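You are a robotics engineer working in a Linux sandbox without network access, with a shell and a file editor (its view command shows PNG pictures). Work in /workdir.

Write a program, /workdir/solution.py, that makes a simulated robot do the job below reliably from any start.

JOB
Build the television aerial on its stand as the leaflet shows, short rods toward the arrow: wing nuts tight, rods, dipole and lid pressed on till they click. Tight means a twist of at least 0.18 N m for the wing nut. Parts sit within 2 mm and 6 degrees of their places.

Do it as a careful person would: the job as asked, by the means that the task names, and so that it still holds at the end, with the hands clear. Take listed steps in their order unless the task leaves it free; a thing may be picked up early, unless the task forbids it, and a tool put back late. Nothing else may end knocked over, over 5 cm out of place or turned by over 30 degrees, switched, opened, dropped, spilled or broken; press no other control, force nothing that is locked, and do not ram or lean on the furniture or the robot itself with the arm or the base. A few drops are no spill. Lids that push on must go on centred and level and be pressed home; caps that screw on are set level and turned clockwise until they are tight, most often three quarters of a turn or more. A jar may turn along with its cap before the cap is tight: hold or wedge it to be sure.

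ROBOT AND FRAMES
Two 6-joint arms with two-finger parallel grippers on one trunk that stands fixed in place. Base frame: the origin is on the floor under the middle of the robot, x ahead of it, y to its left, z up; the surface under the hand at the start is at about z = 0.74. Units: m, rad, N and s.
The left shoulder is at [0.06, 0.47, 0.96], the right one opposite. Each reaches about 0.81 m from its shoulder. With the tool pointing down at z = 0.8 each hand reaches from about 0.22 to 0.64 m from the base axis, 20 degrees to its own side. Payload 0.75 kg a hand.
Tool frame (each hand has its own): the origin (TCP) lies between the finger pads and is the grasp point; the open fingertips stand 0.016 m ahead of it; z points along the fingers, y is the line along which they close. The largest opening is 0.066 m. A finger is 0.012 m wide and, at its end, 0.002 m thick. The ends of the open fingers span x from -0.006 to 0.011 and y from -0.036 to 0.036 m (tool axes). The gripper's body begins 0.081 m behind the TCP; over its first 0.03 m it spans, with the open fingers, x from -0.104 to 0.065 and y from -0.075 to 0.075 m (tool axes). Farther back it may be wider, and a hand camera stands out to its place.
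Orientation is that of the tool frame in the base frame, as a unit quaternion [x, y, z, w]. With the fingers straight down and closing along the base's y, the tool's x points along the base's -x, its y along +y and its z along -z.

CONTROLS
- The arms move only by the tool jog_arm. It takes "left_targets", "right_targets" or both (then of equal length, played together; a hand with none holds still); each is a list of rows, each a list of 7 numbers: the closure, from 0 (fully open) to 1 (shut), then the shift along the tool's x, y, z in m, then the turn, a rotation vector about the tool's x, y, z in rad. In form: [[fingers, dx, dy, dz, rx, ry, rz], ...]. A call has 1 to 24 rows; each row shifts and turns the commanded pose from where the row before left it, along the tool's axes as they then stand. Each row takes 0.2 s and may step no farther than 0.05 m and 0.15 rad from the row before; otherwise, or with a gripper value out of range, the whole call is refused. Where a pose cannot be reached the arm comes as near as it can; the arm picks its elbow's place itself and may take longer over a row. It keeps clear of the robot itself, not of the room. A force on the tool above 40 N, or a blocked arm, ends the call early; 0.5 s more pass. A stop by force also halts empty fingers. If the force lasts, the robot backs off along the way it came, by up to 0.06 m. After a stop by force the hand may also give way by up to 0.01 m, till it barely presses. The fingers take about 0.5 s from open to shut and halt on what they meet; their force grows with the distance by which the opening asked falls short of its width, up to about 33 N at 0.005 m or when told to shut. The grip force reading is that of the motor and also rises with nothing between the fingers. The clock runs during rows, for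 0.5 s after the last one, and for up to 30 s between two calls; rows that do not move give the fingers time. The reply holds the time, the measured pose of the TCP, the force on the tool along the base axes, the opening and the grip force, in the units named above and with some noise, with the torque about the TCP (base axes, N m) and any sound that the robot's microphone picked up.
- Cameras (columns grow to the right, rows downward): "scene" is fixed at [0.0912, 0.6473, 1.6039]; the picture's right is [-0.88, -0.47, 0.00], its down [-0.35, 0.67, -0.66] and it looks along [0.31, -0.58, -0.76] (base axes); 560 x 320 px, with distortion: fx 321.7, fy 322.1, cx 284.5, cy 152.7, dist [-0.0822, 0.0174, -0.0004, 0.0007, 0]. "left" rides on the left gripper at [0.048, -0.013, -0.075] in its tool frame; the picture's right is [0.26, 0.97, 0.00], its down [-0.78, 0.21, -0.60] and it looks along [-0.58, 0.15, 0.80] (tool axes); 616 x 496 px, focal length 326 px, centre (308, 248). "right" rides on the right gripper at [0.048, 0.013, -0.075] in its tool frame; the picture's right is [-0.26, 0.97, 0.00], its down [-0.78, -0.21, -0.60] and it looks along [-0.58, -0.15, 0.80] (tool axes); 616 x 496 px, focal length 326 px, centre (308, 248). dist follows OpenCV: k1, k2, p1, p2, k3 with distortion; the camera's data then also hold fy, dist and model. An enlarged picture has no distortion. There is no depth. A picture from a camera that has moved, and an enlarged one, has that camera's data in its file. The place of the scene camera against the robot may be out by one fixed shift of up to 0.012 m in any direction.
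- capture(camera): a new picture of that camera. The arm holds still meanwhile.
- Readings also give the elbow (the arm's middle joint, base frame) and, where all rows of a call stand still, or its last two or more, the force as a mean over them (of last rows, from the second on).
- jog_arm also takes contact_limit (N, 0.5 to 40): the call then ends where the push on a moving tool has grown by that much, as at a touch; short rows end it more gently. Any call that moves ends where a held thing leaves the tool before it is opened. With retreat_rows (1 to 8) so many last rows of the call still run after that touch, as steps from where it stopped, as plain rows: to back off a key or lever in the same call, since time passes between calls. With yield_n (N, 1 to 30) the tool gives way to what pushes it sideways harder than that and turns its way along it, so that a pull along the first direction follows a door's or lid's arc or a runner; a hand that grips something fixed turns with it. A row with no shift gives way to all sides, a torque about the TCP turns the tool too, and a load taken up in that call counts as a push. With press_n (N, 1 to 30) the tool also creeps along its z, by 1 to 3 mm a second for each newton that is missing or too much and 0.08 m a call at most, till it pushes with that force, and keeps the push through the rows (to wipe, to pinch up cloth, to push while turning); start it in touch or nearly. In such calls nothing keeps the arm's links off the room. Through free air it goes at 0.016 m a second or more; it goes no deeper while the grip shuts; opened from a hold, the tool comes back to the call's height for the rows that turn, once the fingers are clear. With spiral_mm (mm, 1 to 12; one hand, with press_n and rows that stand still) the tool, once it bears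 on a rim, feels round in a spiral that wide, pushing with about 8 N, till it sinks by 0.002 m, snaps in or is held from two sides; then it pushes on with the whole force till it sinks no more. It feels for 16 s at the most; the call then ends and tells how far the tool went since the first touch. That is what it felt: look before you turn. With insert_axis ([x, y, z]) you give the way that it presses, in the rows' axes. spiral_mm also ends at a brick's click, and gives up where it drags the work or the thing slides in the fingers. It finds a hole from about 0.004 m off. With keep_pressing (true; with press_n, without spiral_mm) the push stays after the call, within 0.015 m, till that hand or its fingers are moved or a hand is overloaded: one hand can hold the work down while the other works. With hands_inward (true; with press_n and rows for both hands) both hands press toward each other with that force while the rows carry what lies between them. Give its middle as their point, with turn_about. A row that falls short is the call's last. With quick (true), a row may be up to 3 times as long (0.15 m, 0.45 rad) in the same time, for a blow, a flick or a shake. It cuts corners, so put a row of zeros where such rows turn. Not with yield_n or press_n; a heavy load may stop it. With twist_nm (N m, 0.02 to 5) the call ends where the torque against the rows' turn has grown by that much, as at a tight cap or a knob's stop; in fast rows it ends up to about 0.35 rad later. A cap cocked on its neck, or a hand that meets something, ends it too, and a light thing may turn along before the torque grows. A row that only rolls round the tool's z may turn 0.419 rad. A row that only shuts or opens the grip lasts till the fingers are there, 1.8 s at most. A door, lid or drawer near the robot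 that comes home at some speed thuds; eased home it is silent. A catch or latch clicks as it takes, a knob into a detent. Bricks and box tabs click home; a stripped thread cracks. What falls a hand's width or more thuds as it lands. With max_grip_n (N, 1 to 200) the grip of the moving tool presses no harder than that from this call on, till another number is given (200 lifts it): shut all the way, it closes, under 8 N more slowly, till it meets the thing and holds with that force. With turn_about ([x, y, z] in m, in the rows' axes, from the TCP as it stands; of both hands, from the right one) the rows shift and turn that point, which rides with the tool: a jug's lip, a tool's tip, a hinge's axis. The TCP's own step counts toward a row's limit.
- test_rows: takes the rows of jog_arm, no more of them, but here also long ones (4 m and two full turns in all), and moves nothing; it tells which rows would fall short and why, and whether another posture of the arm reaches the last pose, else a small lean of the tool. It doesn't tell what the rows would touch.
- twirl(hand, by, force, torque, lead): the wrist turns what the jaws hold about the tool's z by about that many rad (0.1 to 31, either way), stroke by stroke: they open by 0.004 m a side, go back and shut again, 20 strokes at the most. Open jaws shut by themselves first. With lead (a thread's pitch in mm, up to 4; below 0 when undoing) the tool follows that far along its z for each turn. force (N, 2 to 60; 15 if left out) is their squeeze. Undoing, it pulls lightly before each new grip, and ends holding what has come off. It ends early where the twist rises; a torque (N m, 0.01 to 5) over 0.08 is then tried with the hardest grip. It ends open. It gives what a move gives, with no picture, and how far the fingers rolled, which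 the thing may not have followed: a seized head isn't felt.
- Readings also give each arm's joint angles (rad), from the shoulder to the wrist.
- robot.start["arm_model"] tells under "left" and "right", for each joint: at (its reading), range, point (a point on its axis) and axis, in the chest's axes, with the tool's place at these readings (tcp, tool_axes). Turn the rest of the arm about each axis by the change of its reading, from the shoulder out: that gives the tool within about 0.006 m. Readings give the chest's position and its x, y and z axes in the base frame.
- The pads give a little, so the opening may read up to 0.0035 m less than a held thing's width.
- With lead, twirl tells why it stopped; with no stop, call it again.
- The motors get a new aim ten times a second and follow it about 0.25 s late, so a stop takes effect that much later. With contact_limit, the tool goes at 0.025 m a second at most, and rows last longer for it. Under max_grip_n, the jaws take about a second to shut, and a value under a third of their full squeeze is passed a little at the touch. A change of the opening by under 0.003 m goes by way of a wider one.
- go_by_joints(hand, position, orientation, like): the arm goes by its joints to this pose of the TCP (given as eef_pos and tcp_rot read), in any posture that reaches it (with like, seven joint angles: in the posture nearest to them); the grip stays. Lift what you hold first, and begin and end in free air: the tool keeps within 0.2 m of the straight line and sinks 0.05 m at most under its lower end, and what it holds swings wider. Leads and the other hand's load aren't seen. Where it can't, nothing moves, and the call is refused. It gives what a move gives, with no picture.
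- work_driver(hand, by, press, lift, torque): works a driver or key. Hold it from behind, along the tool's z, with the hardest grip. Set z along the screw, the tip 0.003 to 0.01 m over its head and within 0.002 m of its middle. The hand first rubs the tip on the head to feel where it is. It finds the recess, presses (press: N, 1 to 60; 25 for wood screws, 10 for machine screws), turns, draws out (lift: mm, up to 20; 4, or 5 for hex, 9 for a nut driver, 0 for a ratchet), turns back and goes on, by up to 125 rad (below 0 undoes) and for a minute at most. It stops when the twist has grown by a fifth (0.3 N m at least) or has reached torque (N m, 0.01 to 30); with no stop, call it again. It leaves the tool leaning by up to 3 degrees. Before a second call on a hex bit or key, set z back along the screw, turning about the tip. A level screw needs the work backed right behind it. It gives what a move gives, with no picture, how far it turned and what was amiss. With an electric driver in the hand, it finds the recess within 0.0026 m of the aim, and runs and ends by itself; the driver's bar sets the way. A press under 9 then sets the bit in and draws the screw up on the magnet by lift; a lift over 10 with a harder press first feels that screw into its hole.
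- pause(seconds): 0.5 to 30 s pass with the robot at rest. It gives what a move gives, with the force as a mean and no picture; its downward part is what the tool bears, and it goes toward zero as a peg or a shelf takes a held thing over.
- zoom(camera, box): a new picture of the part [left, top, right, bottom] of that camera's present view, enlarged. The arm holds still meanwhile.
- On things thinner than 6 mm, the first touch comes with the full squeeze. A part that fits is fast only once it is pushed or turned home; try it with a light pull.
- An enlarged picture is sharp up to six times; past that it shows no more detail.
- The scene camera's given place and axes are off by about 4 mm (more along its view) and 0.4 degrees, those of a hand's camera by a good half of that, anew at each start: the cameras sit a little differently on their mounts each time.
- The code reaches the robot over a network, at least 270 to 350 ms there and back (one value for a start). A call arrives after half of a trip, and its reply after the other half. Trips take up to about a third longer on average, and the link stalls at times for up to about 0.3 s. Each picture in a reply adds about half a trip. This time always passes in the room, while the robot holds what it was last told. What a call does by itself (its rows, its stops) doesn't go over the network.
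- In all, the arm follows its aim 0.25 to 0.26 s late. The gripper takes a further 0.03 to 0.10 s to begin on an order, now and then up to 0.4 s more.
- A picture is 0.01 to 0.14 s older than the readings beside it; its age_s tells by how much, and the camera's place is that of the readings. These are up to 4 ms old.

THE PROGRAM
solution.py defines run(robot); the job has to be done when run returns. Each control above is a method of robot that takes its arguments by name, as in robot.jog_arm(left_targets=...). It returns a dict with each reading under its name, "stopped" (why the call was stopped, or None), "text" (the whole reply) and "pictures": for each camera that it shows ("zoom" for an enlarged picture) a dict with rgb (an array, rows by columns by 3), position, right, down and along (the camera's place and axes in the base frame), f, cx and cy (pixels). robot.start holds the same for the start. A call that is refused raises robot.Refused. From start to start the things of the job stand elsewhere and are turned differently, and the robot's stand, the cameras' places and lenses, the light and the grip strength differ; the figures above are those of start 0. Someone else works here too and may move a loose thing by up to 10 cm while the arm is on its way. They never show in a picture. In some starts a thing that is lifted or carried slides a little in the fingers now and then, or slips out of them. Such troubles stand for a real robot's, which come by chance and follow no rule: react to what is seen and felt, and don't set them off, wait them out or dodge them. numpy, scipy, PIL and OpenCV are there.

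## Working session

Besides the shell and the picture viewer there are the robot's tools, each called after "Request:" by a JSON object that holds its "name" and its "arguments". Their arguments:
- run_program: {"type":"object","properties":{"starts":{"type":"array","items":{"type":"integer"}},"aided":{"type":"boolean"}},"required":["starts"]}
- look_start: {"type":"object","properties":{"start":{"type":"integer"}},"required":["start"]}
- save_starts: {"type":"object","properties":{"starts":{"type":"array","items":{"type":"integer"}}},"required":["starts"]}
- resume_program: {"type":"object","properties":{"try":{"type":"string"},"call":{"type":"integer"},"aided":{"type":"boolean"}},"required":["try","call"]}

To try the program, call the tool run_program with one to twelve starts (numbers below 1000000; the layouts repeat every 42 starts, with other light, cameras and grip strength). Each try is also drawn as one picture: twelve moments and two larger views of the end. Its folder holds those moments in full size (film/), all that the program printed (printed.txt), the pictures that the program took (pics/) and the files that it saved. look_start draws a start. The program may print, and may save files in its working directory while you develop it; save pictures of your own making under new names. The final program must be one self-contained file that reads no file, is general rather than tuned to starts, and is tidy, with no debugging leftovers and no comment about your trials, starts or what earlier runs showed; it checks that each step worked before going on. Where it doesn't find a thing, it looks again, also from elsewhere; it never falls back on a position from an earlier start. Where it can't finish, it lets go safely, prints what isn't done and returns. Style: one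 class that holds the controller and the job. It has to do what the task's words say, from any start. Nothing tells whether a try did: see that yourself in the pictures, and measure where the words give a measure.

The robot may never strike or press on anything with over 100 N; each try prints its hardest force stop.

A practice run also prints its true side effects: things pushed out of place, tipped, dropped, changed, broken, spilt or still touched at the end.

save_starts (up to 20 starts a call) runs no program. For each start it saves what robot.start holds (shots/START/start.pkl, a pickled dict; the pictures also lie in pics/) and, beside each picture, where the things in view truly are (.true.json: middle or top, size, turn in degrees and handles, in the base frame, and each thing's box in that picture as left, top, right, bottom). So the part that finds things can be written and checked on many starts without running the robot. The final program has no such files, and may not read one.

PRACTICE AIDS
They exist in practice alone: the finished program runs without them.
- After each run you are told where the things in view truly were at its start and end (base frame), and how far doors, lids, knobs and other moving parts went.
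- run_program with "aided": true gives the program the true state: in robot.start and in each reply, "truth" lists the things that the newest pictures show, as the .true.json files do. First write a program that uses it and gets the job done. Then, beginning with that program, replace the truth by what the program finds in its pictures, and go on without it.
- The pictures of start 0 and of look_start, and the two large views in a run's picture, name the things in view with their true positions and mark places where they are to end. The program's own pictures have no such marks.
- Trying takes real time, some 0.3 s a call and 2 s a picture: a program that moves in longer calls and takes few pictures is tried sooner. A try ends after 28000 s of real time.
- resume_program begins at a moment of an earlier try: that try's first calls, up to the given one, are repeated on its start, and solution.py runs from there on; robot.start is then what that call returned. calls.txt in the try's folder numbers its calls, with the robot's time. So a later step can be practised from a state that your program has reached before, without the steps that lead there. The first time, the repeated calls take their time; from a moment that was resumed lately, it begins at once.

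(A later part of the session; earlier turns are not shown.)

```bash
cd /workdir; grep -h CHECKPOINT runs/032_start*/log.txt; sed -n '/mount boom/,$p' runs/032_start2/log.txt | grep -vE "wide|settle" | cut -c1-200 | head -70
```

```text
[30] CHECKPOINT survey t 78.4 cpu 57 wall 23:36:01
[62] CHECKPOINT hover boom t 206.8 cpu 106 wall 23:38:33
[33] CHECKPOINT survey t 113.1 cpu 61 wall 23:36:24
[76] CHECKPOINT hover boom t 246.9 cpu 103 wall 23:39:58
[91] CHECKPOINT done boom t 263.0 cpu 104 wall 23:40:24
[105] CHECKPOINT hover clamp t 292.5 cpu 110 wall 23:41:06
[124] CHECKPOINT done clamp t 312.3 cpu 111 wall 23:41:43
[138] CHECKPOINT hover nut 2 t 349.7 cpu 120 wall 23:42:40
[152] CHECKPOINT set nut 2 t 366.0 cpu 120 wall 23:43:03
[29] CHECKPOINT survey t 74.7 cpu 54 wall 23:35:44
[52] CHECKPOINT survey t 184.1 cpu 96 wall 23:38:04
[86] CHECKPOINT hover boom t 297.3 cpu 144 wall 23:41:13
[100] CHECKPOINT done boom t 311.8 cpu 145 wall 23:41:41
[57] mount boom left cost 0.0 ['stand']
[57] travel left 29 spare 0 [14. 26.]
[60]   fit boom ok score 0.61 odd 0.1 share 0.79 away [ 0.  -0.2  0.2 -0.4  0.   0. ]
[60]   fit stand ok score 0.62 odd 3.7 share 0.30 away [-1.   0.3 -0.8 -0.5  0.  -0.2]
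[60]    doubt [0.5 0.6 1.  1.5 0.3 0.2]
[60]    doubt [0.5 0.6 1.  1.5 0.3 0.2]
[62]   fit boom ok score 0.61 odd 0.0 share 0.79 away [-0.  -0.  -0.  -0.1 -0.   0. ]
[62]   fit stand ok score 0.58 odd 16.7 share 0.42 away [-0.7  0.3 -3.8  0.   0.2  0.1]
[62]    doubt [0.4 0.5 0.4 1.2 0.3 0.2] lean 1
[62] CHECKPOINT hover boom t 206.8 cpu 106 wall 23:38:33
[67] lower [-0.6  0.  31.7  0.4 -0.1 -0.2] F [-6.0, 4.5, -1.8] M [-0.11, -0.1, 0.0] w 0.0142 33.5 lag [ 0. -6. -4.  1.  0. -1.] tool [461.7 120.8 885.5]
[68] lower [-1.1  0.5 31.5  0.4 -0.1  0.1] F [-4.9, 4.5, 4.7] M [0.26, 0.15, 0.0] w 0.0142 33.1 lag [ -1. -13.  -6.  -5.  13.  -5.] tool [462.2 121.2 885.2]
[69] lower [ 0.7  2.1 31.5  0.6 -0.4  0.2] F [-6.5, 7.4, 9.4] M [0.15, 0.14, 0.0] w 0.0142 32.6 lag [ -1. -19. -13.  -8.  16.   4.] tool [463.8 119.5 885.2]
[69] PECK boom [0. 0.] [ 0.7  2.1 31.5  0.6 -0.4  0.2] False
[70]    TRUTH {'name': 'aerial boom', 'centre': [0.464, 0.113, 0.873], 'yaw': -90.0, 'tilt': 1, 'foot_top_z': [0.859, 0.887]}
[73]   fit boom ok score 0.61 odd 0.6 share 0.80 away [-0.1 -0.1  0.2 -0.7  0.5  0. ]
[73]   fit stand ok score 0.61 odd 3.1 share 0.41 away [-0.2  0.  -1.1 -0.1  0.1 -0. ]
[78] lower [ 1.4 -1.3 25.8 -0.4  2.  -0. ] F [-13.6, 8.4, 2.2] M [-0.05, 0.12, -0.01] w 0.0142 32.8 lag [ 7. -4. -4. 11. 21. -2.] tool [460.7 118.  879.1]
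[79] lower [ 1.1 -1.5 23.8 -0.5  2.2 -0. ] F [-11.4, 5.6, 2.6] M [0.15, 0.3, 0.0] w 0.0142 32.6 lag [ 8. -6. -4. 19. 24. -4.] tool [460.6 118.3 877.1]
[80] lower [ 1.1 -1.1 20.9 -0.3  2.6 -0. ] F [-12.2, 5.1, 2.4] M [0.15, 0.37, 0.02] w 0.0142 33.6 lag [11. -6. -5. 20. 26. -2.] tool [460.9 118.1 874.1]
[81] lower [ 0.4 -1.3  5.6 -0.2  0.5 -0.1] F [-0.1, -6.9, -0.9] M [0.17, 0.3, 0.06] w 0.0142 33.0 lag [ 19.  43. -15.  13.  23.   5.] tool [460.7 119.7 859. ]
[82] lower [ 0.3 -1.2  4.9  0.1  0.1 -0.2] F [-2.8, -5.2, 2.9] M [0.16, 0.37, 0.04] w 0.0142 33.3 lag [ 22.  37. -15.  10.  29.   7.] tool [460.7 119.9 858.4]
[83] lower [ 0.4 -0.5  4.2  0.2 -0.1 -0.1] F [-8.9, -0.6, 15.0] M [0.27, 0.44, 0.0] w 0.0142 32.7 lag [ 20.  -6. -12.  21.  30.  -5.] tool [461.4 119.9 857.7]
[83] PECK boom [0. 0.] [ 0.4 -0.5  4.2  0.2 -0.1 -0.1] False
[84]    TRUTH {'name': 'aerial boom', 'centre': [0.461, 0.112, 0.846], 'yaw': -90.0, 'tilt': 0, 'foot_top_z': [0.832, 0.86]}
[87]   fit boom ok score 0.63 odd 0.5 share 0.72 away [ 0.1 -0.1  0.2 -0.6  0.2  0.2]
[87]   fit stand ok score 0.52 odd 2.3 share 0.52 away [-1.   0.4 -0.1  0.2  0.  -0.1]
[92] lower [ 0.5  0.3  6.1  0.3 -0.2  0. ] F [2.8, -10.8, -0.2] M [0.01, 0.27, -0.12] w 0.0142 32.6 lag [18. 32. -6. 20.  3. -6.] tool [460.8 120.4 859.4]
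[93] lower [ 0.6  0.2  6.   0.4 -0.4  0. ] F [1.0, -8.3, 1.3] M [0.03, 0.27, -0.04] w 0.0142 33.2 lag [ 21.  29. -16.  19.  17.  -0.] tool [460.7 120.4 859.3]
[94] lower [ 0.6  0.3  4.1  1.  -0.9  0. ] F [-0.5, -9.0, 5.0] M [0.25, 0.3, -0.06] w 0.0142 32.6 lag [ 22.  22. -11.  18.  10.   0.] tool [460.6 120.6 857.4]
[95] lower [ 0.4  0.4  3.8  1.  -0.9  0. ] F [-6.2, -2.1, 9.9] M [0.11, 0.38, 0.0] w 0.0142 33.2 lag [ 22. -22.  -9.  22.   9.  -3.] tool [460.7 120.8 857.1]
[95] PECK boom [ 0.  -1.2] [ 0.4 -0.8  3.8  1.  -0.9  0. ] False
[96]    TRUTH {'name': 'aerial boom', 'centre': [0.461, 0.113, 0.846], 'yaw': -90.0, 'tilt': 1, 'foot_top_z': [0.832, 0.86]}
[99]   fit boom ok score 0.64 odd 0.4 share 0.72 away [ 0.1 -0.1  0.1 -0.6  0.4 -0. ]
[99]   fit stand ok score 0.50 odd 4.0 share 0.51 away [-0.   0.5 -0.5  0.4  0.1 -0.1]
[104] lower [-0.2 -1.2  4.2 -0.2  0.6 -0.2] F [-9.4, -4.6, 14.1] M [0.21, 0.52, 0.03] w 0.0142 33.0 lag [28. -6. -8. 25. 21.  5.] tool [461.8 121.  857.3]
[104] PECK boom [0.  1.2] [-0.2  0.   4.2 -0.2  0.6 -0.2] False
[105]    TRUTH {'name': 'aerial boom', 'centre': [0.462, 0.114, 0.846], 'yaw': -90.0, 'tilt': 1, 'foot_top_z': [0.832, 0.86]}
[108]   fit boom ok score 0.60 odd 1.0 share 0.75 away [-0.1 -0.2 -0.  -0.6 -0.6  0.3]
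[108]   fit stand ok score 0.48 odd 21.7 share 0.50 away [-0.7  0.6  0.7 -0.9 -0.1 -0.1]
[113] lower [ 0.8 -0.7 12.2  0.3 -0.2 -0. ] F [-3.9, -11.6, 3.3] M [0.1, 0.43, 0.14] w 0.0142 33.3 lag [ 27.  26. -11.  35.  14.   0.] tool [461.7 121.7 865.4]
[114] lower [ 0.4 -0.6  3.6  0.   0.   0. ] F [-11.3, -4.2, 4.9] M [-0.1, 0.29, 0.04] w 0.0142 33.3 lag [ 33. -14. -10.  33.  14.   7.] tool [461.9 122.  856.8]
[115] lower [ 0.3 -0.5  3.5  0.   0.   0. ] F [-10.7, -4.1, 8.2] M [-0.27, 0.44, 0.1] w 0.0142 33.1 lag [ 33. -19.  -9.  40.  19.   1.] tool [462.  122.1 856.7]
[115] PECK boom [-1.2  0. ] [-0.9 -0.5  3.5  0.   0.   0. ] False
[116]    TRUTH {'name': 'aerial boom', 'centre': [0.463, 0.114, 0.846], 'yaw': -90.0, 'tilt': 1, 'foot_top_z': [0.832, 0.86]}
[119]   fit boom ok score 0.65 odd 0.5 share 0.69 away [ 0.1 -0.2  0.  -0.6 -0.4  0. ]
[119]   fit stand ok score 0.48 odd 6.5 share 0.52 away [-0.7  1.2 -0.3  0.4 -0.  -0.1]
[124] lower [-1.8  5.   7.3  0.4 -0.4  0. ] F [-4.2, -4.8, 4.3] M [0.27, 0.47, 0.05] w 0.0142 32.5 lag [15. 32. -9. 25. 29. -8.] tool [467.9 122.4 860.5]
[125] lower [-1.6  1.1  4.6  0.8 -0.3 -0. ] F [-6.8, -1.2, 5.2] M [0.11, 0.51, -0.01] w 0.0142 33.1 lag [14. 23. -1. 19. 24. -7.] tool [463.8 122.2 857.7]
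[126] lower [-1.3  0.5  3.7  0.6 -0.4  0. ] F [-13.7, 6.7, 12.7] M [0.38, 0.58, -0.04] w 0.0142 32.8 lag [ 13. -20.   0.  11.  27.   0.] tool [463.3 121.9 856.8]
[126] PECK boom [1.2 0. ] [-0.1  0.5  3.7  0.6 -0.4  0. ] False
[127]    TRUTH {'name': 'aerial boom', 'centre': [0.464, 0.115, 0.846], 'yaw': -90.0, 'tilt': 2, 'foot_top_z': [0.832, 0.861]}
[130]   fit boom ok score 0.69 odd 0.2 share 0.73 away [-0.  -0.1  0.1 -0.4  0.2 -0.1]
[130]   fit stand ok score 0.49 odd 4.9 share 0.51 away [-0.6  1.6 -0.4 -0.1 -0.  -0. ]
[135] lower [ 0.9 -0.1  6.4  0.4 -0.1 -0.1] F [1.3, -9.5, -0.4] M [0.12, 0.2, 0.11] w 0.0142 33.1 lag [ 22.  36. -14.  17.  12.   8.] tool [462.4 122.4 859.3]
[136] lower [ 0.7  0.   4.2  0.8 -0.6 -0.1] F [2.3, -10.5, 1.2] M [0.21, 0.28, 0.08] w 0.0142 33.1 lag [ 23.  31. -12.  15.  11.   8.] tool [462.4 122.8 857.2]
[137] lower [ 0.5  0.2  3.8  0.9 -0.8 -0.3] F [-3.7, -6.9, 11.9] M [0.24, 0.34, 0.05] w 0.0142 33.2 lag [ 23. -15.  -8.  22.   6.  -4.] tool [462.6 123.  856.8]
[137] PECK boom [-1.2 -1.2] [-0.7 -1.   3.8  0.9 -0.8 -0.3] False
[138]    TRUTH {'name': 'aerial boom', 'centre': [0.464, 0.116, 0.846], 'yaw': -90.0, 'tilt': 3, 'foot_top_z': [0.832, 0.861]}
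[141]   fit boom ok score 0.63 odd 1.0 share 0.77 away [-0.3 -0.2 -0.1 -0.6  0.6  0.1]
[141]   fit stand ok score 0.48 odd 1.8 share 0.51 away [-0.4  0.7 -0.4  0.2 -0.   0. ]
[146] lower [-0.2 -2.   3.6 -0.1 -0.1 -0. ] F [-7.5, -1.7, 13.6] M [0.22, 0.57, 0.03] w 0.0142 33.2 lag [18. -6. -5. 18. 25. -3.] tool [463.3 121.3 856.6]
[146] PECK boom [1.2 1.2] [ 1.  -0.8  3.6 -0.1 -0.1 -0. ] False
[147]    TRUTH {'name': 'aerial boom', 'centre': [0.465, 0.114, 0.846], 'yaw': -90.0, 'tilt': 3, 'foot_top_z': [0.832, 0.861]}
[150]   fit boom ok score 0.60 odd 4.0 share 0.76 away [-0.7 -0.2  0.1 -0.7  0.   0.1]
[150]   fit stand ok score 0.40 odd 3.9 share 0.49 away [-0.2  0.7  0.6  0.3  0.  -0. ]
[155] lower [-0.7  0.3  6.2  0.4 -0.7  0. ] F [-3.6, 0.6, 3.5] M [0.31, 0.39, 0.07] w 0.0142 33.0 lag [ 7. 33. -5. 14. 30. -6.] tool [463.1 121.5 859.3]
[156] lower [-0.4  0.7  3.4  0.4 -0.4  0.1] F [-18.8, 13.1, 4.5] M [-0.07, 0.2, -0.09] w 0.0142 33.4 lag [  6. -12.  17.  14.  12.  -6.] tool [463.6 121.1 856.4]
[157] lower [-0.3  0.9  3.3  0.4 -0.4  0.2] F [-20.0, 15.5, 8.8] M [0.06, 0.35, -0.02] w 0.0142 33.0 lag [  6. -17.  16.   8.  20.   3.] tool [463.8 121.  856.3]
[157] PECK boom [ 1.2 -1.2] [ 0.9 -0.3  3.3  0.4 -0.4  0.2] False
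```

```bash
cd /workdir; sed -n '/mount boom/,$p' runs/032_start3/log.txt | grep -vE "wide|settle|travel|fit " | cut -c1-210 | head -90
```

```text
[70] mount boom left cost 1.7 ['stand']
[74]    doubt [0.5 0.7 0.5 1.8 0.3 0.2]
[74]    doubt [0.5 0.7 0.5 1.8 0.3 0.2]
[76]    doubt [0.4 0.5 0.4 1.5 0.3 0.2] lean 17
[76] CHECKPOINT hover boom t 246.9 cpu 103 wall 23:39:58
[77] lower [-1.2 -1.3 26.6 -0.6  0.1 -0.4] F [-6.2, 6.4, -1.6] M [-0.11, -0.12, 0.03] w 0.0144 33.0 lag [-4. -8.  2.  6.  5. -3.] tool [456.8  20.  878.6]
[78] lower [-0.9  0.  25.1 -0.4  0.1  0. ] F [-3.1, 4.0, 2.6] M [0.16, 0.16, -0.07] w 0.0144 32.9 lag [ -3. -11.   2.   2.   9.  -6.] tool [458.1  19.6 877.1]
[79] lower [-0.6  0.  24.3 -0.3  0.1 -0.2] F [-1.8, 4.3, 4.4] M [0.27, 0.18, -0.09] w 0.0144 33.0 lag [ -3. -15.   3.  -1.  12.  -3.] tool [458.   19.4 876.3]
[80] lower [-0.8  0.2 20.4 -0.4  0.2 -0.1] F [-4.8, 5.9, 4.1] M [0.24, 0.21, -0.16] w 0.0144 33.6 lag [ -3. -14.   4.  -3.  12. -10.] tool [458.2  19.5 872.3]
[81] lower [-0.8  0.3 10.5 -0.1 -0.   0.3] F [-4.8, 7.0, 2.8] M [0.17, 0.14, -0.12] w 0.0144 32.7 lag [ -5. -12.   3.  -2.  15.  -2.] tool [458.2  19.6 862.5]
[82] lower [-0.6  0.4  3.4  0.2 -0.2  0.1] F [-4.5, 6.7, 5.0] M [0.32, 0.22, -0.16] w 0.0144 32.7 lag [ -7.  -8. -11.  -2.  32.  -1.] tool [458.2  19.5 855.4]
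[83] lower [-0.3  0.8  1.7  0.4 -0.3 -0.1] F [-6.5, 8.4, 6.4] M [0.38, 0.27, -0.12] w 0.0144 33.0 lag [ -6. -13.  -8.  -6.  28.  -3.] tool [458.5  19.2 853.7]
[84] lower [-0.   0.9 -0.7  0.4 -0.6  0.1] F [-8.0, 12.0, 7.3] M [0.2, 0.06, -0.07] w 0.0144 32.4 lag [ -7. -17.   0.  -6.  17.  -5.] tool [458.6  19.  851.3]
[84] PECK boom [0. 0.] [-0.   0.9 -0.7  0.4 -0.6  0.1] False
[85]    TRUTH {'name': 'aerial boom', 'centre': [0.461, 0.036, 0.846], 'yaw': 90.0, 'tilt': 1, 'foot_top_z': [0.832, 0.86]}
[90] PLACED boom [ 0.5  1.1  1.6  0.8 -0.9  0.1] [0.3 0.6 0.6 2.2 0.3 0.2]
[91]    TRUTH {'name': 'aerial boom', 'centre': [0.461, 0.036, 0.846], 'yaw': 90.0, 'tilt': 0, 'foot_top_z': [0.832, 0.86]}
[91] CHECKPOINT done boom t 263.0 cpu 104 wall 23:40:24
[91] WAY clamp left 0.9 direct (0, 0)
[93] take clamp left change [ 0.5 -0.4  0.3  0.5 -0.1 -0.3] opening 0.036 lean 16
[98]    grasp error [ 0.7 -1.3  1.9 -0.1  0.1 -0.1]
[99] gripped F [1.9, -3.6, 7.0] M [0.26, 0.12, 0.06] w 0.0217 33.7 lag [ 2. -8. -5.  1.  3.  1.] tool [351.6  82.2 762.9]
[100] mount clamp left cost 0.5 ['boom', 'stand']
[103]    doubt [0.4 0.4 0.5 1.2 0.5 0.2]
[103]    doubt [0.4 0.4 0.5 1.2 0.5 0.2]
[105]    doubt [0.3 0.2 0.4 1.  0.4 0.1] lean 17
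[105] CHECKPOINT hover clamp t 292.5 cpu 110 wall 23:41:06
[110] lower [ 1.   0.8 11.6  0.7 -0.9 -0.1] F [-2.3, 2.1, 1.3] M [0.12, 0.13, -0.03] w 0.0217 33.5 lag [-0. -9. -1.  9.  8. -4.] tool [459.1  26.1 866.8]
[111] lower [-0.5 -0.8  6.6  0.2 -0.2  0.2] F [-6.0, 5.8, -1.2] M [-0.13, -0.13, 0.0] w 0.0217 33.5 lag [ 1. -6. -2.  7.  5. -2.] tool [457.7  27.3 861.9]
[112] lower [ 0.9  0.2  5.4  0.2 -0.3  0. ] F [-9.5, 9.9, 0.1] M [-0.12, -0.07, 0.01] w 0.0217 32.6 lag [  2. -11.   9.   7.   5.   4.] tool [458.6  25.9 860.7]
[113] lower [ 0.8  0.4  3.1  0.3 -0.2 -0.1] F [-1.3, -1.2, 2.4] M [0.06, 0.18, -0.01] w 0.0217 33.5 lag [  3.  -9. -10.   7.  15.   2.] tool [458.8  26.  858.3]
[114] lower [ 0.   0.2  0.2  0.4 -0.1 -0.1] F [0.2, 0.5, 3.6] M [0.04, 0.11, 0.0] w 0.0217 32.6 lag [  3. -13.  -2.   6.   2.  -6.] tool [458.5  26.7 855.5]
[115] lower [ 0.1  0.2  0.1  0.2 -0.2  0. ] F [-5.2, 4.4, 3.7] M [-0.1, 0.11, -0.09] w 0.0217 33.6 lag [  2. -18.  -2.   8.  10.  -7.] tool [458.6  26.6 855.3]
[116] lower [ 0.7  0.3 -0.1  0.2 -0.4  0.1] F [-2.1, 2.1, 7.0] M [-0.07, 0.16, -0.14] w 0.0217 33.2 lag [  2. -22.  -4.  10.  11.  -3.] tool [458.7  26.1 855.2]
[117] lower [ 0.9  0.5 -0.2  0.2 -0.4  0. ] F [-3.1, 1.8, 12.1] M [0.07, 0.24, -0.06] w 0.0217 33.1 lag [  2. -27.  -3.  15.   7.  -4.] tool [458.8  25.9 855.1]
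[117] PECK clamp [0. 0.] [ 0.9  0.5 -0.2  0.2 -0.4  0. ] False
[118]    TRUTH {'name': 'boom clamp', 'centre': [0.461, 0.024, 0.844], 'yaw': 90.0, 'tilt': 0, 'foot_top_z': [0.838, 0.85]}
[123] PLACED clamp [ 1.8  0.2 -0.1  0.  -1.2 -0.2] [0.3 0.3 0.5 1.3 0.9 0.2]
[124]    TRUTH {'name': 'boom clamp', 'centre': [0.461, 0.024, 0.844], 'yaw': 90.0, 'tilt': 0, 'foot_top_z': [0.838, 0.85]}
[124] CHECKPOINT done clamp t 312.3 cpu 111 wall 23:41:43
[124] WAY nut 2 left 1.2 direct (0, 0)
[127] take nut 2 left change [ 1.9 -1.9 -0.3  0.8 -0.2  2. ] opening 0.029 lean 24
[131]    grasp error [ 0.   0.3  0.2 -0.  -0.2  0.3]
[132] gripped F [0.0, -0.4, 2.4] M [0.01, 0.09, -0.02] w 0.014 33.6 lag [  1. -12.  -5.  16.   1. -15.] tool [283.5 383.1 762.1]
[133] mount nut 2 left cost 0.5 ['boom', 'stand', 'clamp']
[136]    doubt [0.4 0.3 0.5 0.5 0.9 0.3]
[136]    doubt [0.4 0.3 0.5 0.5 0.9 0.3]
[138]    doubt [0.2 0.2 0.4 0.4 0.7 0.2] lean 23
[138] CHECKPOINT hover nut 2 t 349.7 cpu 120 wall 23:42:40
[143] lower [-0.1 -0.3  5.7 -0.3 -0.2  0.3] F [-2.3, 3.7, 1.1] M [0.15, 0.06, 0.04] w 0.014 33.1 lag [ -1. -12.   4.  -2.   4.   4.] tool [453.2   2.3 879.9]
[144] lower [-0.2  1.4  0.6 -0.2 -0.4 -0.4] F [-4.9, 5.4, -0.1] M [-0.11, -0.09, -0.01] w 0.014 33.6 lag [ -1. -12.   3.   6.   1.  -7.] tool [452.5   0.7 874.8]
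[145] lower [-0.1  0.8 -0.8 -0.4 -0.4  0.3] F [-4.7, 4.9, 0.8] M [-0.15, -0.05, -0.03] w 0.014 33.1 lag [  1. -14.   2.   7.  -3.  -3.] tool [452.7   1.2 873.4]
[146] lower [ 0.9  1.3 -2.8 -0.7 -0.7 -0.1] F [-3.1, 0.9, 3.6] M [0.22, 0.07, 0.09] w 0.014 32.9 lag [  3. -15.   1.   9.   4.   0.] tool [451.6   1.1 871.5]
[147] lower [ 0.6  1.3 -2.9 -0.8 -0.7 -0.2] F [-10.6, 10.2, 5.3] M [-0.07, -0.01, -0.05] w 0.014 33.0 lag [  3. -19.  -2.  18.  13. -13.] tool [451.8   1.  871.3]
[148] lower [ 0.3  1.3 -3.  -1.3 -0.4 -0. ] F [-8.7, 5.9, 11.6] M [0.24, 0.24, 0.05] w 0.014 32.9 lag [  7. -23.  -4.  13.  17.  -8.] tool [452.    0.7 871.2]
[148] PECK nut 2 [0. 0.] [ 0.3  1.3 -3.  -1.3 -0.4 -0. ] False
[149]    TRUTH {'name': 'wing nut', 'centre': [0.46, -0.001, 0.865], 'yaw': -24.0, 'tilt': 0, 'foot_top_z': [0.856, 0.875]}
[152] CHECKPOINT set nut 2 t 366.0 cpu 120 wall 23:43:03
[152] SCREW nut 2 right cost 1.8 room 3.8 lean 15
[157] NUT nut 2 5.1 False
[158]    TRUTH {'name': 'wing nut', 'centre': [0.461, -0.001, 0.865], 'yaw': -24.0, 'tilt': 0, 'foot_top_z': [0.856, 0.875]}
[165] stroke 0 twist 0.02 off [-2.3 -0.8  1.   1.1 -0.   0. ] F [0.5, -0.3, 1.8] M [-0.05, -0.13, -0.01] w 0.0142 13.7 lag [ -1.   2. -11.  -9.   2. -14.] tool [461.1  -9.  876.5]
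[167] stroke 1 twist 0.02 off [-1.8  1.2 -4.6  0.6  0.1  0. ] F [-0.5, 0.2, 5.9] M [0.11, -0.19, -0.01] w 0.0113 0.0 lag [ -1.  -9. -18.  -5.  -1. -11.] tool [461.   -8.4 882.4]
[169] stroke 2 twist 0.08 off [-4.1  0.1  2.4  0.9 -0.   0. ] F [3.5, 1.6, 8.8] M [-0.18, -0.05, 0.05] w 0.0144 14.2 lag [ -3.   7. -15.  -7.   7. -18.] tool [463.3  -9.  875.3]
[171] stroke 3 twist 0.04 off [-1.2  0.8 -3.3  1.1  0.3  0. ] F [2.7, 4.6, 5.1] M [0.04, -0.16, 0.01] w 0.0116 0.9 lag [ -1.   1. -19.  -3.   2.  -5.] tool [460.4  -8.1 881. ]
[173] stroke 4 twist 0.06 off [-1.  -0.6 -0.3  1.2  0.2  0. ] F [-5.9, -5.6, 1.1] M [0.03, -0.14, 0.04] w 0.012 3.0 lag [  1.   1. -10.  -3.   7. -15.] tool [459.9  -8.4 877.8]
[175] stroke 5 twist 0.03 off [-0.8  1.8 -2.6  0.6  0.1  0. ] F [1.8, 2.3, 2.8] M [0.0, -0.04, 0.02] w 0.0111 0.1 lag [  0.  -2. -15.  -4.   1.  -2.] tool [460.8  -6.9 880.6]
[177]    reply jog_arm stopped in row 5 (right hand): the held thing left the tool; the commanded pose is now the measured one ['stopped in row 5 (right hand): the held thing left the tool; the commanded pose i
[177] stroke 6 twist 0.02 off [-2.3  1.2 -1.  -0.3  0.2 -0. ] F [-1.5, -0.4, -0.5] M [0.07, -0.09, 0.01] w 0.011 0.1 lag [0. 0. 0. 0. 0. 0.] tool [454.1  -0.2 879.6]
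[178] tighten twist -0.01 at -0.67 F [3.2, 4.0, 2.6] M [-0.11, 0.11, 0.0] w 0.0109 0.6 lag [  3.   0.  -7.   1.   9. -13.] tool [455.3  -0.5 879.7]
[179] tighten twist 0.04 at -0.51 F [0.4, 1.9, 3.2] M [-0.01, -0.05, 0.03] w 0.0112 1.5 lag [  5.  -1.  -5.   6.   3. -18.] tool [456.2  -0.1 879.3]
[180] tighten twist 0.05 at -0.35 F [3.5, 6.4, 6.1] M [-0.06, -0.02, 0.04] w 0.011 1.1 lag [  8.  -2.  -9.   6.  -2. -15.] tool [456.7  -0.6 880.1]
[181] tighten twist 0.09 at -0.20 F [-0.1, 2.9, 4.9] M [-0.09, -0.14, 0.05] w 0.011 1.0 lag [  9.  -2. -14.   6.   4. -20.] tool [457.7  -0.5 880.5]
[182] tighten twist 0.11 at -0.04 F [6.6, 10.3, 8.1] M [-0.21, -0.02, 0.08] w 0.0107 0.0 lag [ 11.  -2. -20.  10.   2. -19.] tool [458.4  -0.5 880.7]
[183] stroke 7 twist 0.03 off [-2.3  1.5 -2.1  0.3 -0.   0. ] F [5.7, 10.0, 8.7] M [0.11, -0.17, 0.01] w 0.011 0.3 lag [  7.  -6. -19.   7.  -8. -19.] tool [461.9  -8.  880. ]
[185] stroke 8 twist 0.08 off [-1.2 -0.9 -0.2  0.7  0.1  0. ] F [-2.2, -1.7, 3.4] M [-0.06, -0.04, 0.07] w 0.012 5.4 lag [ -1.  -5.  -4.   4.  11. -19.] tool [460.   -8.8 877.6]
[187] stroke 9 twist -0.01 off [-1.7  5.9 -2.5 -1.  -0.2  0. ] F [8.2, 9.0, 1.4] M [0.19, -0.27, -0.05] w 0.0107 0.0 lag [ -0.  -6. -10.   0. -19. -22.] tool [463.8  -4.1 881.6]
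[189] stroke 10 twist 0.15 off [-8.3 -3.9 -1.8  0.8 -0.3  0. ] F [-1.1, -5.3, 12.3] M [-0.27, 0.23, 0.17] w 0.0132 9.6 lag [-11. -18.   1.  -6.  10. -20.] tool [463.9 -15.5 878.2]
[193] NUT nut 2 None False
[194]    TRUTH {'name': 'wing nut', 'centre': [0.459, -0.004, 0.861], 'yaw': 163.0, 'tilt': 0, 'foot_top_z': [0.851, 0.87]}
[194] Traceback (most recent call last):
  File "solution.py", line 2082, in run
    if b.advance(b.steps[len(b.mounted)]): break
       ~~~~~~~~~^^^^^^^^^^^^^^^^^^^^^^^^^
  File "solution.py", line 1994, in advance
    return self.mount(way.hand, step)
           ~~~~~~~~~~^^^^^^^^^^^^^^^^
  File "solution.py", line 1964, in mount
    raise RuntimeError('nut lost')
RuntimeError: nut lost
```

```bash
cd /workdir; grep -vE "wide|settle|travel|spot" runs/032_start4/log.txt | sed -n '/CHECKPOINT survey/,$p' | cut -c1-200 | tail -32 | head -24; echo; grep -vE "wide|settle|travel|lower" runs/032_start6/log.txt | sed -n '/CHECKPOINT survey/,$p' | grep -vE "fit " | cut -c1-200 | head -50; grep -E "boom" runs/032_start3/log.txt | head -24 | cut -c1-200
```

```text
[52]   fit clamp ok score 0.72 odd 4.4 share 1.00 away [-1.1  0.4  2.9 -0.3 -0.3 -0.3]
[52]   fit stand ok score 0.59 odd 6.6 share 0.86 away [ 0.2 -0.5 -1.9  0.3 -0.  -0.1]
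[52] take clamp left change [-0.3  0.2  0.7 -0.2  0.1 -0.3] opening 0.036 lean 32
[54]   fit clamp ok score 0.70 odd 0.3 share 1.00 away [-0.3  0.1  0.   0.2  0.1 -0. ]
[57]    grasp error [-0.4  0.1 -0.7  0.2 -0.1  0.3]
[58] gripped F [-6.6, 3.0, 1.9] M [0.06, -0.13, 0.01] w 0.0218 33.4 lag [ -1.  -9.  12.  15.  -3. -14.] tool [599.6 150.6 763.8]
[61]   fit clamp ok score 0.73 odd 1.9 share 1.00 away [-1.1  0.4 -0.3  0.8 -1.2 -1. ]
[66] WAY boom left 1.7 direct (0, 0)
[69]   fit boom ok score 0.85 odd 0.4 share 1.00 away [ 0.3  0.4  0.5 -0.4 -0.2  0.2]
[69]   fit dipole ok score 0.62 odd 0.8 share 1.00 away [ 0.2 -0.8  0.3 -0.  -0.  -0.1]
[69]   fit nut 2 ok score 0.46 odd 6.7 share 0.72 away [ 0.3  1.1 -0.3  0.1  0.2  0.5]
[69] take boom left change [-0.4  0.7 -0.1  1.2 -0.2  0.1] opening 0.029 lean 16
[71]   fit boom ok score 0.77 odd 0.5 share 1.00 away [ 0.5 -0.  -0.1 -0.2  0.  -0. ]
[74]    grasp error [-1.3 -0.4  0.   0.2 -0.3  0.3]
[75] gripped F [-0.7, 1.7, 4.2] M [0.22, 0.08, -0.01] w 0.0144 33.0 lag [ -1. -13.   2.  -0.   3.   1.] tool [344.3  78.5 765.4]
[76] mount boom left cost 1.5 ['stand']
[77]    reply jog_arm stopped in row 11 (left hand): the held thing left the tool; the commanded pose is now the measured one ['stopped in row 11 (left hand): the held thing left the tool; the command
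[77] Traceback (most recent call last):
  File "solution.py", line 2082, in run
    if b.advance(b.steps[len(b.mounted)]): break
       ~~~~~~~~~^^^^^^^^^^^^^^^^^^^^^^^^^
  File "solution.py", line 1994, in advance
    return self.mount(way.hand, step)
           ~~~~~~~~~~^^^^^^^^^^^^^^^^

[52] CHECKPOINT survey t 184.1 cpu 96 wall 23:38:04
[52] WAY boom left 1.0 direct (0, 0)
[52] CLEARING lid
[56] take lid right change [-1.4 -1.1  0.3  0.4  0.1 -0.3] opening 0.058 lean 8
[60]    grasp error [-1.1 -0.3 -2.1 -0.2 -0.3  0. ]
[61] gripped F [-4.9, -2.9, 0.2] M [0.0, -0.07, 0.02] w 0.0432 22.6 lag [-3. -3. -4.  3.  8. -4.] tool [ 547.4 -144.6  777. ]
[69] WAY boom left 1.1 direct (0, 0)
[74] take boom left change [-1.2 -1.7 -0.5 -0.1  0.1  0.2] opening 0.029 lean 16
[79]    grasp error [-0.5 -0.3 -0.5 -0.1  0.1 -0.1]
[80] gripped F [-0.9, 1.1, 0.8] M [0.26, 0.12, -0.02] w 0.0142 21.7 lag [-4. -9.  2.  3.  3. -4.] tool [329.3  82.5 766.6]
[81] mount boom left cost 0.5 ['stand']
[84]    doubt [0.5 0.6 0.5 1.6 0.4 0.2]
[84]    doubt [0.5 0.6 0.5 1.6 0.4 0.2]
[86]    doubt [0.4 0.5 0.4 1.3 0.3 0.2] lean 15
[86] CHECKPOINT hover boom t 297.3 cpu 144 wall 23:41:13
[93] PECK boom [0. 0.] [ 0.5 -0.8 -0.9 -0.2 -0.2 -0.1] False
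[94]    TRUTH {'name': 'aerial boom', 'centre': [0.506, 0.072, 0.846], 'yaw': -91.0, 'tilt': 0, 'foot_top_z': [0.832, 0.86]}
[99] PLACED boom [ 0.8 -0.  -0.3 -2.3  0.   0. ] [0.3 0.6 0.5 1.9 0.3 0.2]
[100]    TRUTH {'name': 'aerial boom', 'centre': [0.506, 0.072, 0.846], 'yaw': -91.0, 'tilt': 0, 'foot_top_z': [0.832, 0.86]}
[100] CHECKPOINT done boom t 311.8 cpu 145 wall 23:41:41
[100] WAY clamp left 12.9 staged (24, 16)
[103] take clamp left change [ 1.2  1.1  0.3 -3.2 -0.7  0.4] opening 0.044 lean 37
[107]    grasp error [-0.9  0.7 -1.3 -0.2 -0.2 -0.5]
[108] gripped F [-6.5, 2.6, 1.7] M [-0.02, 0.0, 0.02] w 0.0001 15.8 lag [ 1. -6. 11.  5. -3.  0.] tool [633.3 129.2 770.6]
[115]   spot [652.  63.] view 1 1.61 ['clamp 0.73 t27', 'clamp 0.35 t95']
[115] accepted clamp 0.73 [653.1  80.7 744. ] yaw 90.6 up [24.5  0.2] 1 low 739
[115] WAY clamp left 18.5 staged (48, 16)
[117] take clamp left change [ 0.3  0.1 -0.4 -4.9 -0.  -0.2] opening 0.06 lean 44
[121]    grasp error [-0.7  0.3 -0.1 -0.  -0.1  0.1]
[122] gripped F [-3.0, 1.7, 0.7] M [-0.01, -0.02, -0.01] w 0.0 17.3 lag [ 1. -3.  5.  7.  1. -2.] tool [652.7 114.  764.5]
[130]   spot [672.  90.] view 0 1.61 ['clamp 1.02 t5']
[130] accepted clamp 1.02 [680.4  70.2 739.4] yaw 107.6 up [ 0.4 -1.1] 1 low 739
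[130] WAY clamp left 17.7 staged (36, -8)
[134] take clamp left change [ 0.6  1.2  0.1 -0.4  0.2 -0.3] opening 0.057 lean 49
[138]    grasp error [ 0.9 -0.4  0.1  0.1 -0.2  0.3]
[139] gripped F [-7.3, 2.3, 3.8] M [0.03, -0.16, 0.07] w 0.0 16.2 lag [ 0. -2.  5. 13.  4. -9.] tool [666.6 101.5 761.2]
[147]   spot [693.  34.] view 1 1.54 ['clamp 0.85 t5', 'clamp 0.27 t171']
[147] accepted clamp 0.85 [699.6  45.8 738.9] yaw 101.5 up [4.6 0.2] 1 low 738
[147] Traceback (most recent call last):
  File "solution.py", line 2082, in run
    if b.advance(b.steps[len(b.mounted)]): break
       ~~~~~~~~~^^^^^^^^^^^^^^^^^^^^^^^^^
  File "solution.py", line 1980, in advance
    raise RuntimeError(f'no way to take a {step.kind}')
RuntimeError: no way to take a clamp

[29]   spot [643. 121.] view 1 1.25 ['boom -0.30 t3']
[29]   spot [ 276. -119.] view 6 1.06 ['boom 0.24 t1']
[29]   spot [ 291. -106.] view 6 1.05 ['boom 0.46 t3']
[29]   fit boom ok score 0.63 odd 0.1 share 1.00 away [-0.1 -0.3  1.1  0.5  0.1  0. ]
[29]   fit boom ok score 0.73 odd 1.2 share 0.60 away [-0.2 -0.6  2.2 -0.1 -0.4 -0.2]
[29]   fit boom ok score 0.59 odd 3.0 share 1.00 away [ 0.  -0.1  1.  -0.3 -1.  -0.4]
[29]   fit boom ok score 0.67 odd 2.2 share 1.00 away [ 0.4 -0.6  0.6  0.4  0.5  0. ]
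[29] accepted boom 0.46 [283.1  20.9 747.4] yaw 90.7 up [-0.1  2.4] 3 low 735
    boom [283.3  21.6 747.5] yaw 90.4 up [-0.1  1.3] 
[33] WAY boom left 1.2 direct (0, 0)
[40] WAY boom left 1.2 direct (0, 0)
[60] WAY boom left 1.2 direct (0, 0)
[63]   fit boom ok score 0.77 odd 1.9 share 1.00 away [ 0.5 -1.2  1.3 -0.3 -1.1 -0.7]
[63]   wide boom ok score 0.78 odd 0.3 share 1.00 away [ 0.6 -1.7  1.5 -2.1 -1.2 -0.7]
[63] take boom left change [ 0.5 -0.1 -0.3  0.1 -1.2 -0.9] opening 0.029 lean 16
[65]   fit boom ok score 0.73 odd 0.2 share 1.00 away [ 0.2 -0.1  0.  -0.1 -0.1  0. ]
[65]   wide boom ok score 0.73 odd 0.1 share 1.00 away [ 0.2 -0.3 -0.1 -1.1 -0.   0. ]
[70] mount boom left cost 1.7 ['stand']
[74]   fit boom ok score 0.66 odd 2.1 share 1.00 away [-0.7 -0.3 -1.  -1.4  1.6 -0.2]
[74]   wide boom ok score 0.64 odd 0.3 share 1.00 away [-0.7 -0.9 -1.  -3.7  1.7 -0.2]
[76]   fit boom ok score 0.66 odd 0.2 share 1.00 away [-0.  -0.1 -0.  -0.4 -0.   0. ]
[76]   wide boom ok score 0.67 odd 0.0 share 1.00 away [-0.  -0.2 -0.1 -0.8 -0.   0. ]
[76] CHECKPOINT hover boom t 246.9 cpu 103 wall 23:39:58
[84] PECK boom [0. 0.] [-0.   0.9 -0.7  0.4 -0.6  0.1] False
```

```bash
cd /workdir; rm -f tmp/a.png; python - <<'EOF'
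import cv2, numpy as np
a=[cv2.imread(f'runs/032_start2/fit/{n:04d}.jpg') for n in (60,62,73)]+[cv2.imread('runs/032_start3/fit/0138.jpg')]
cv2.imwrite('tmp/a.png', np.vstack([np.hstack(a[:2]),np.hstack(a[2:])]))
EOF
```

```text
(no output)
```

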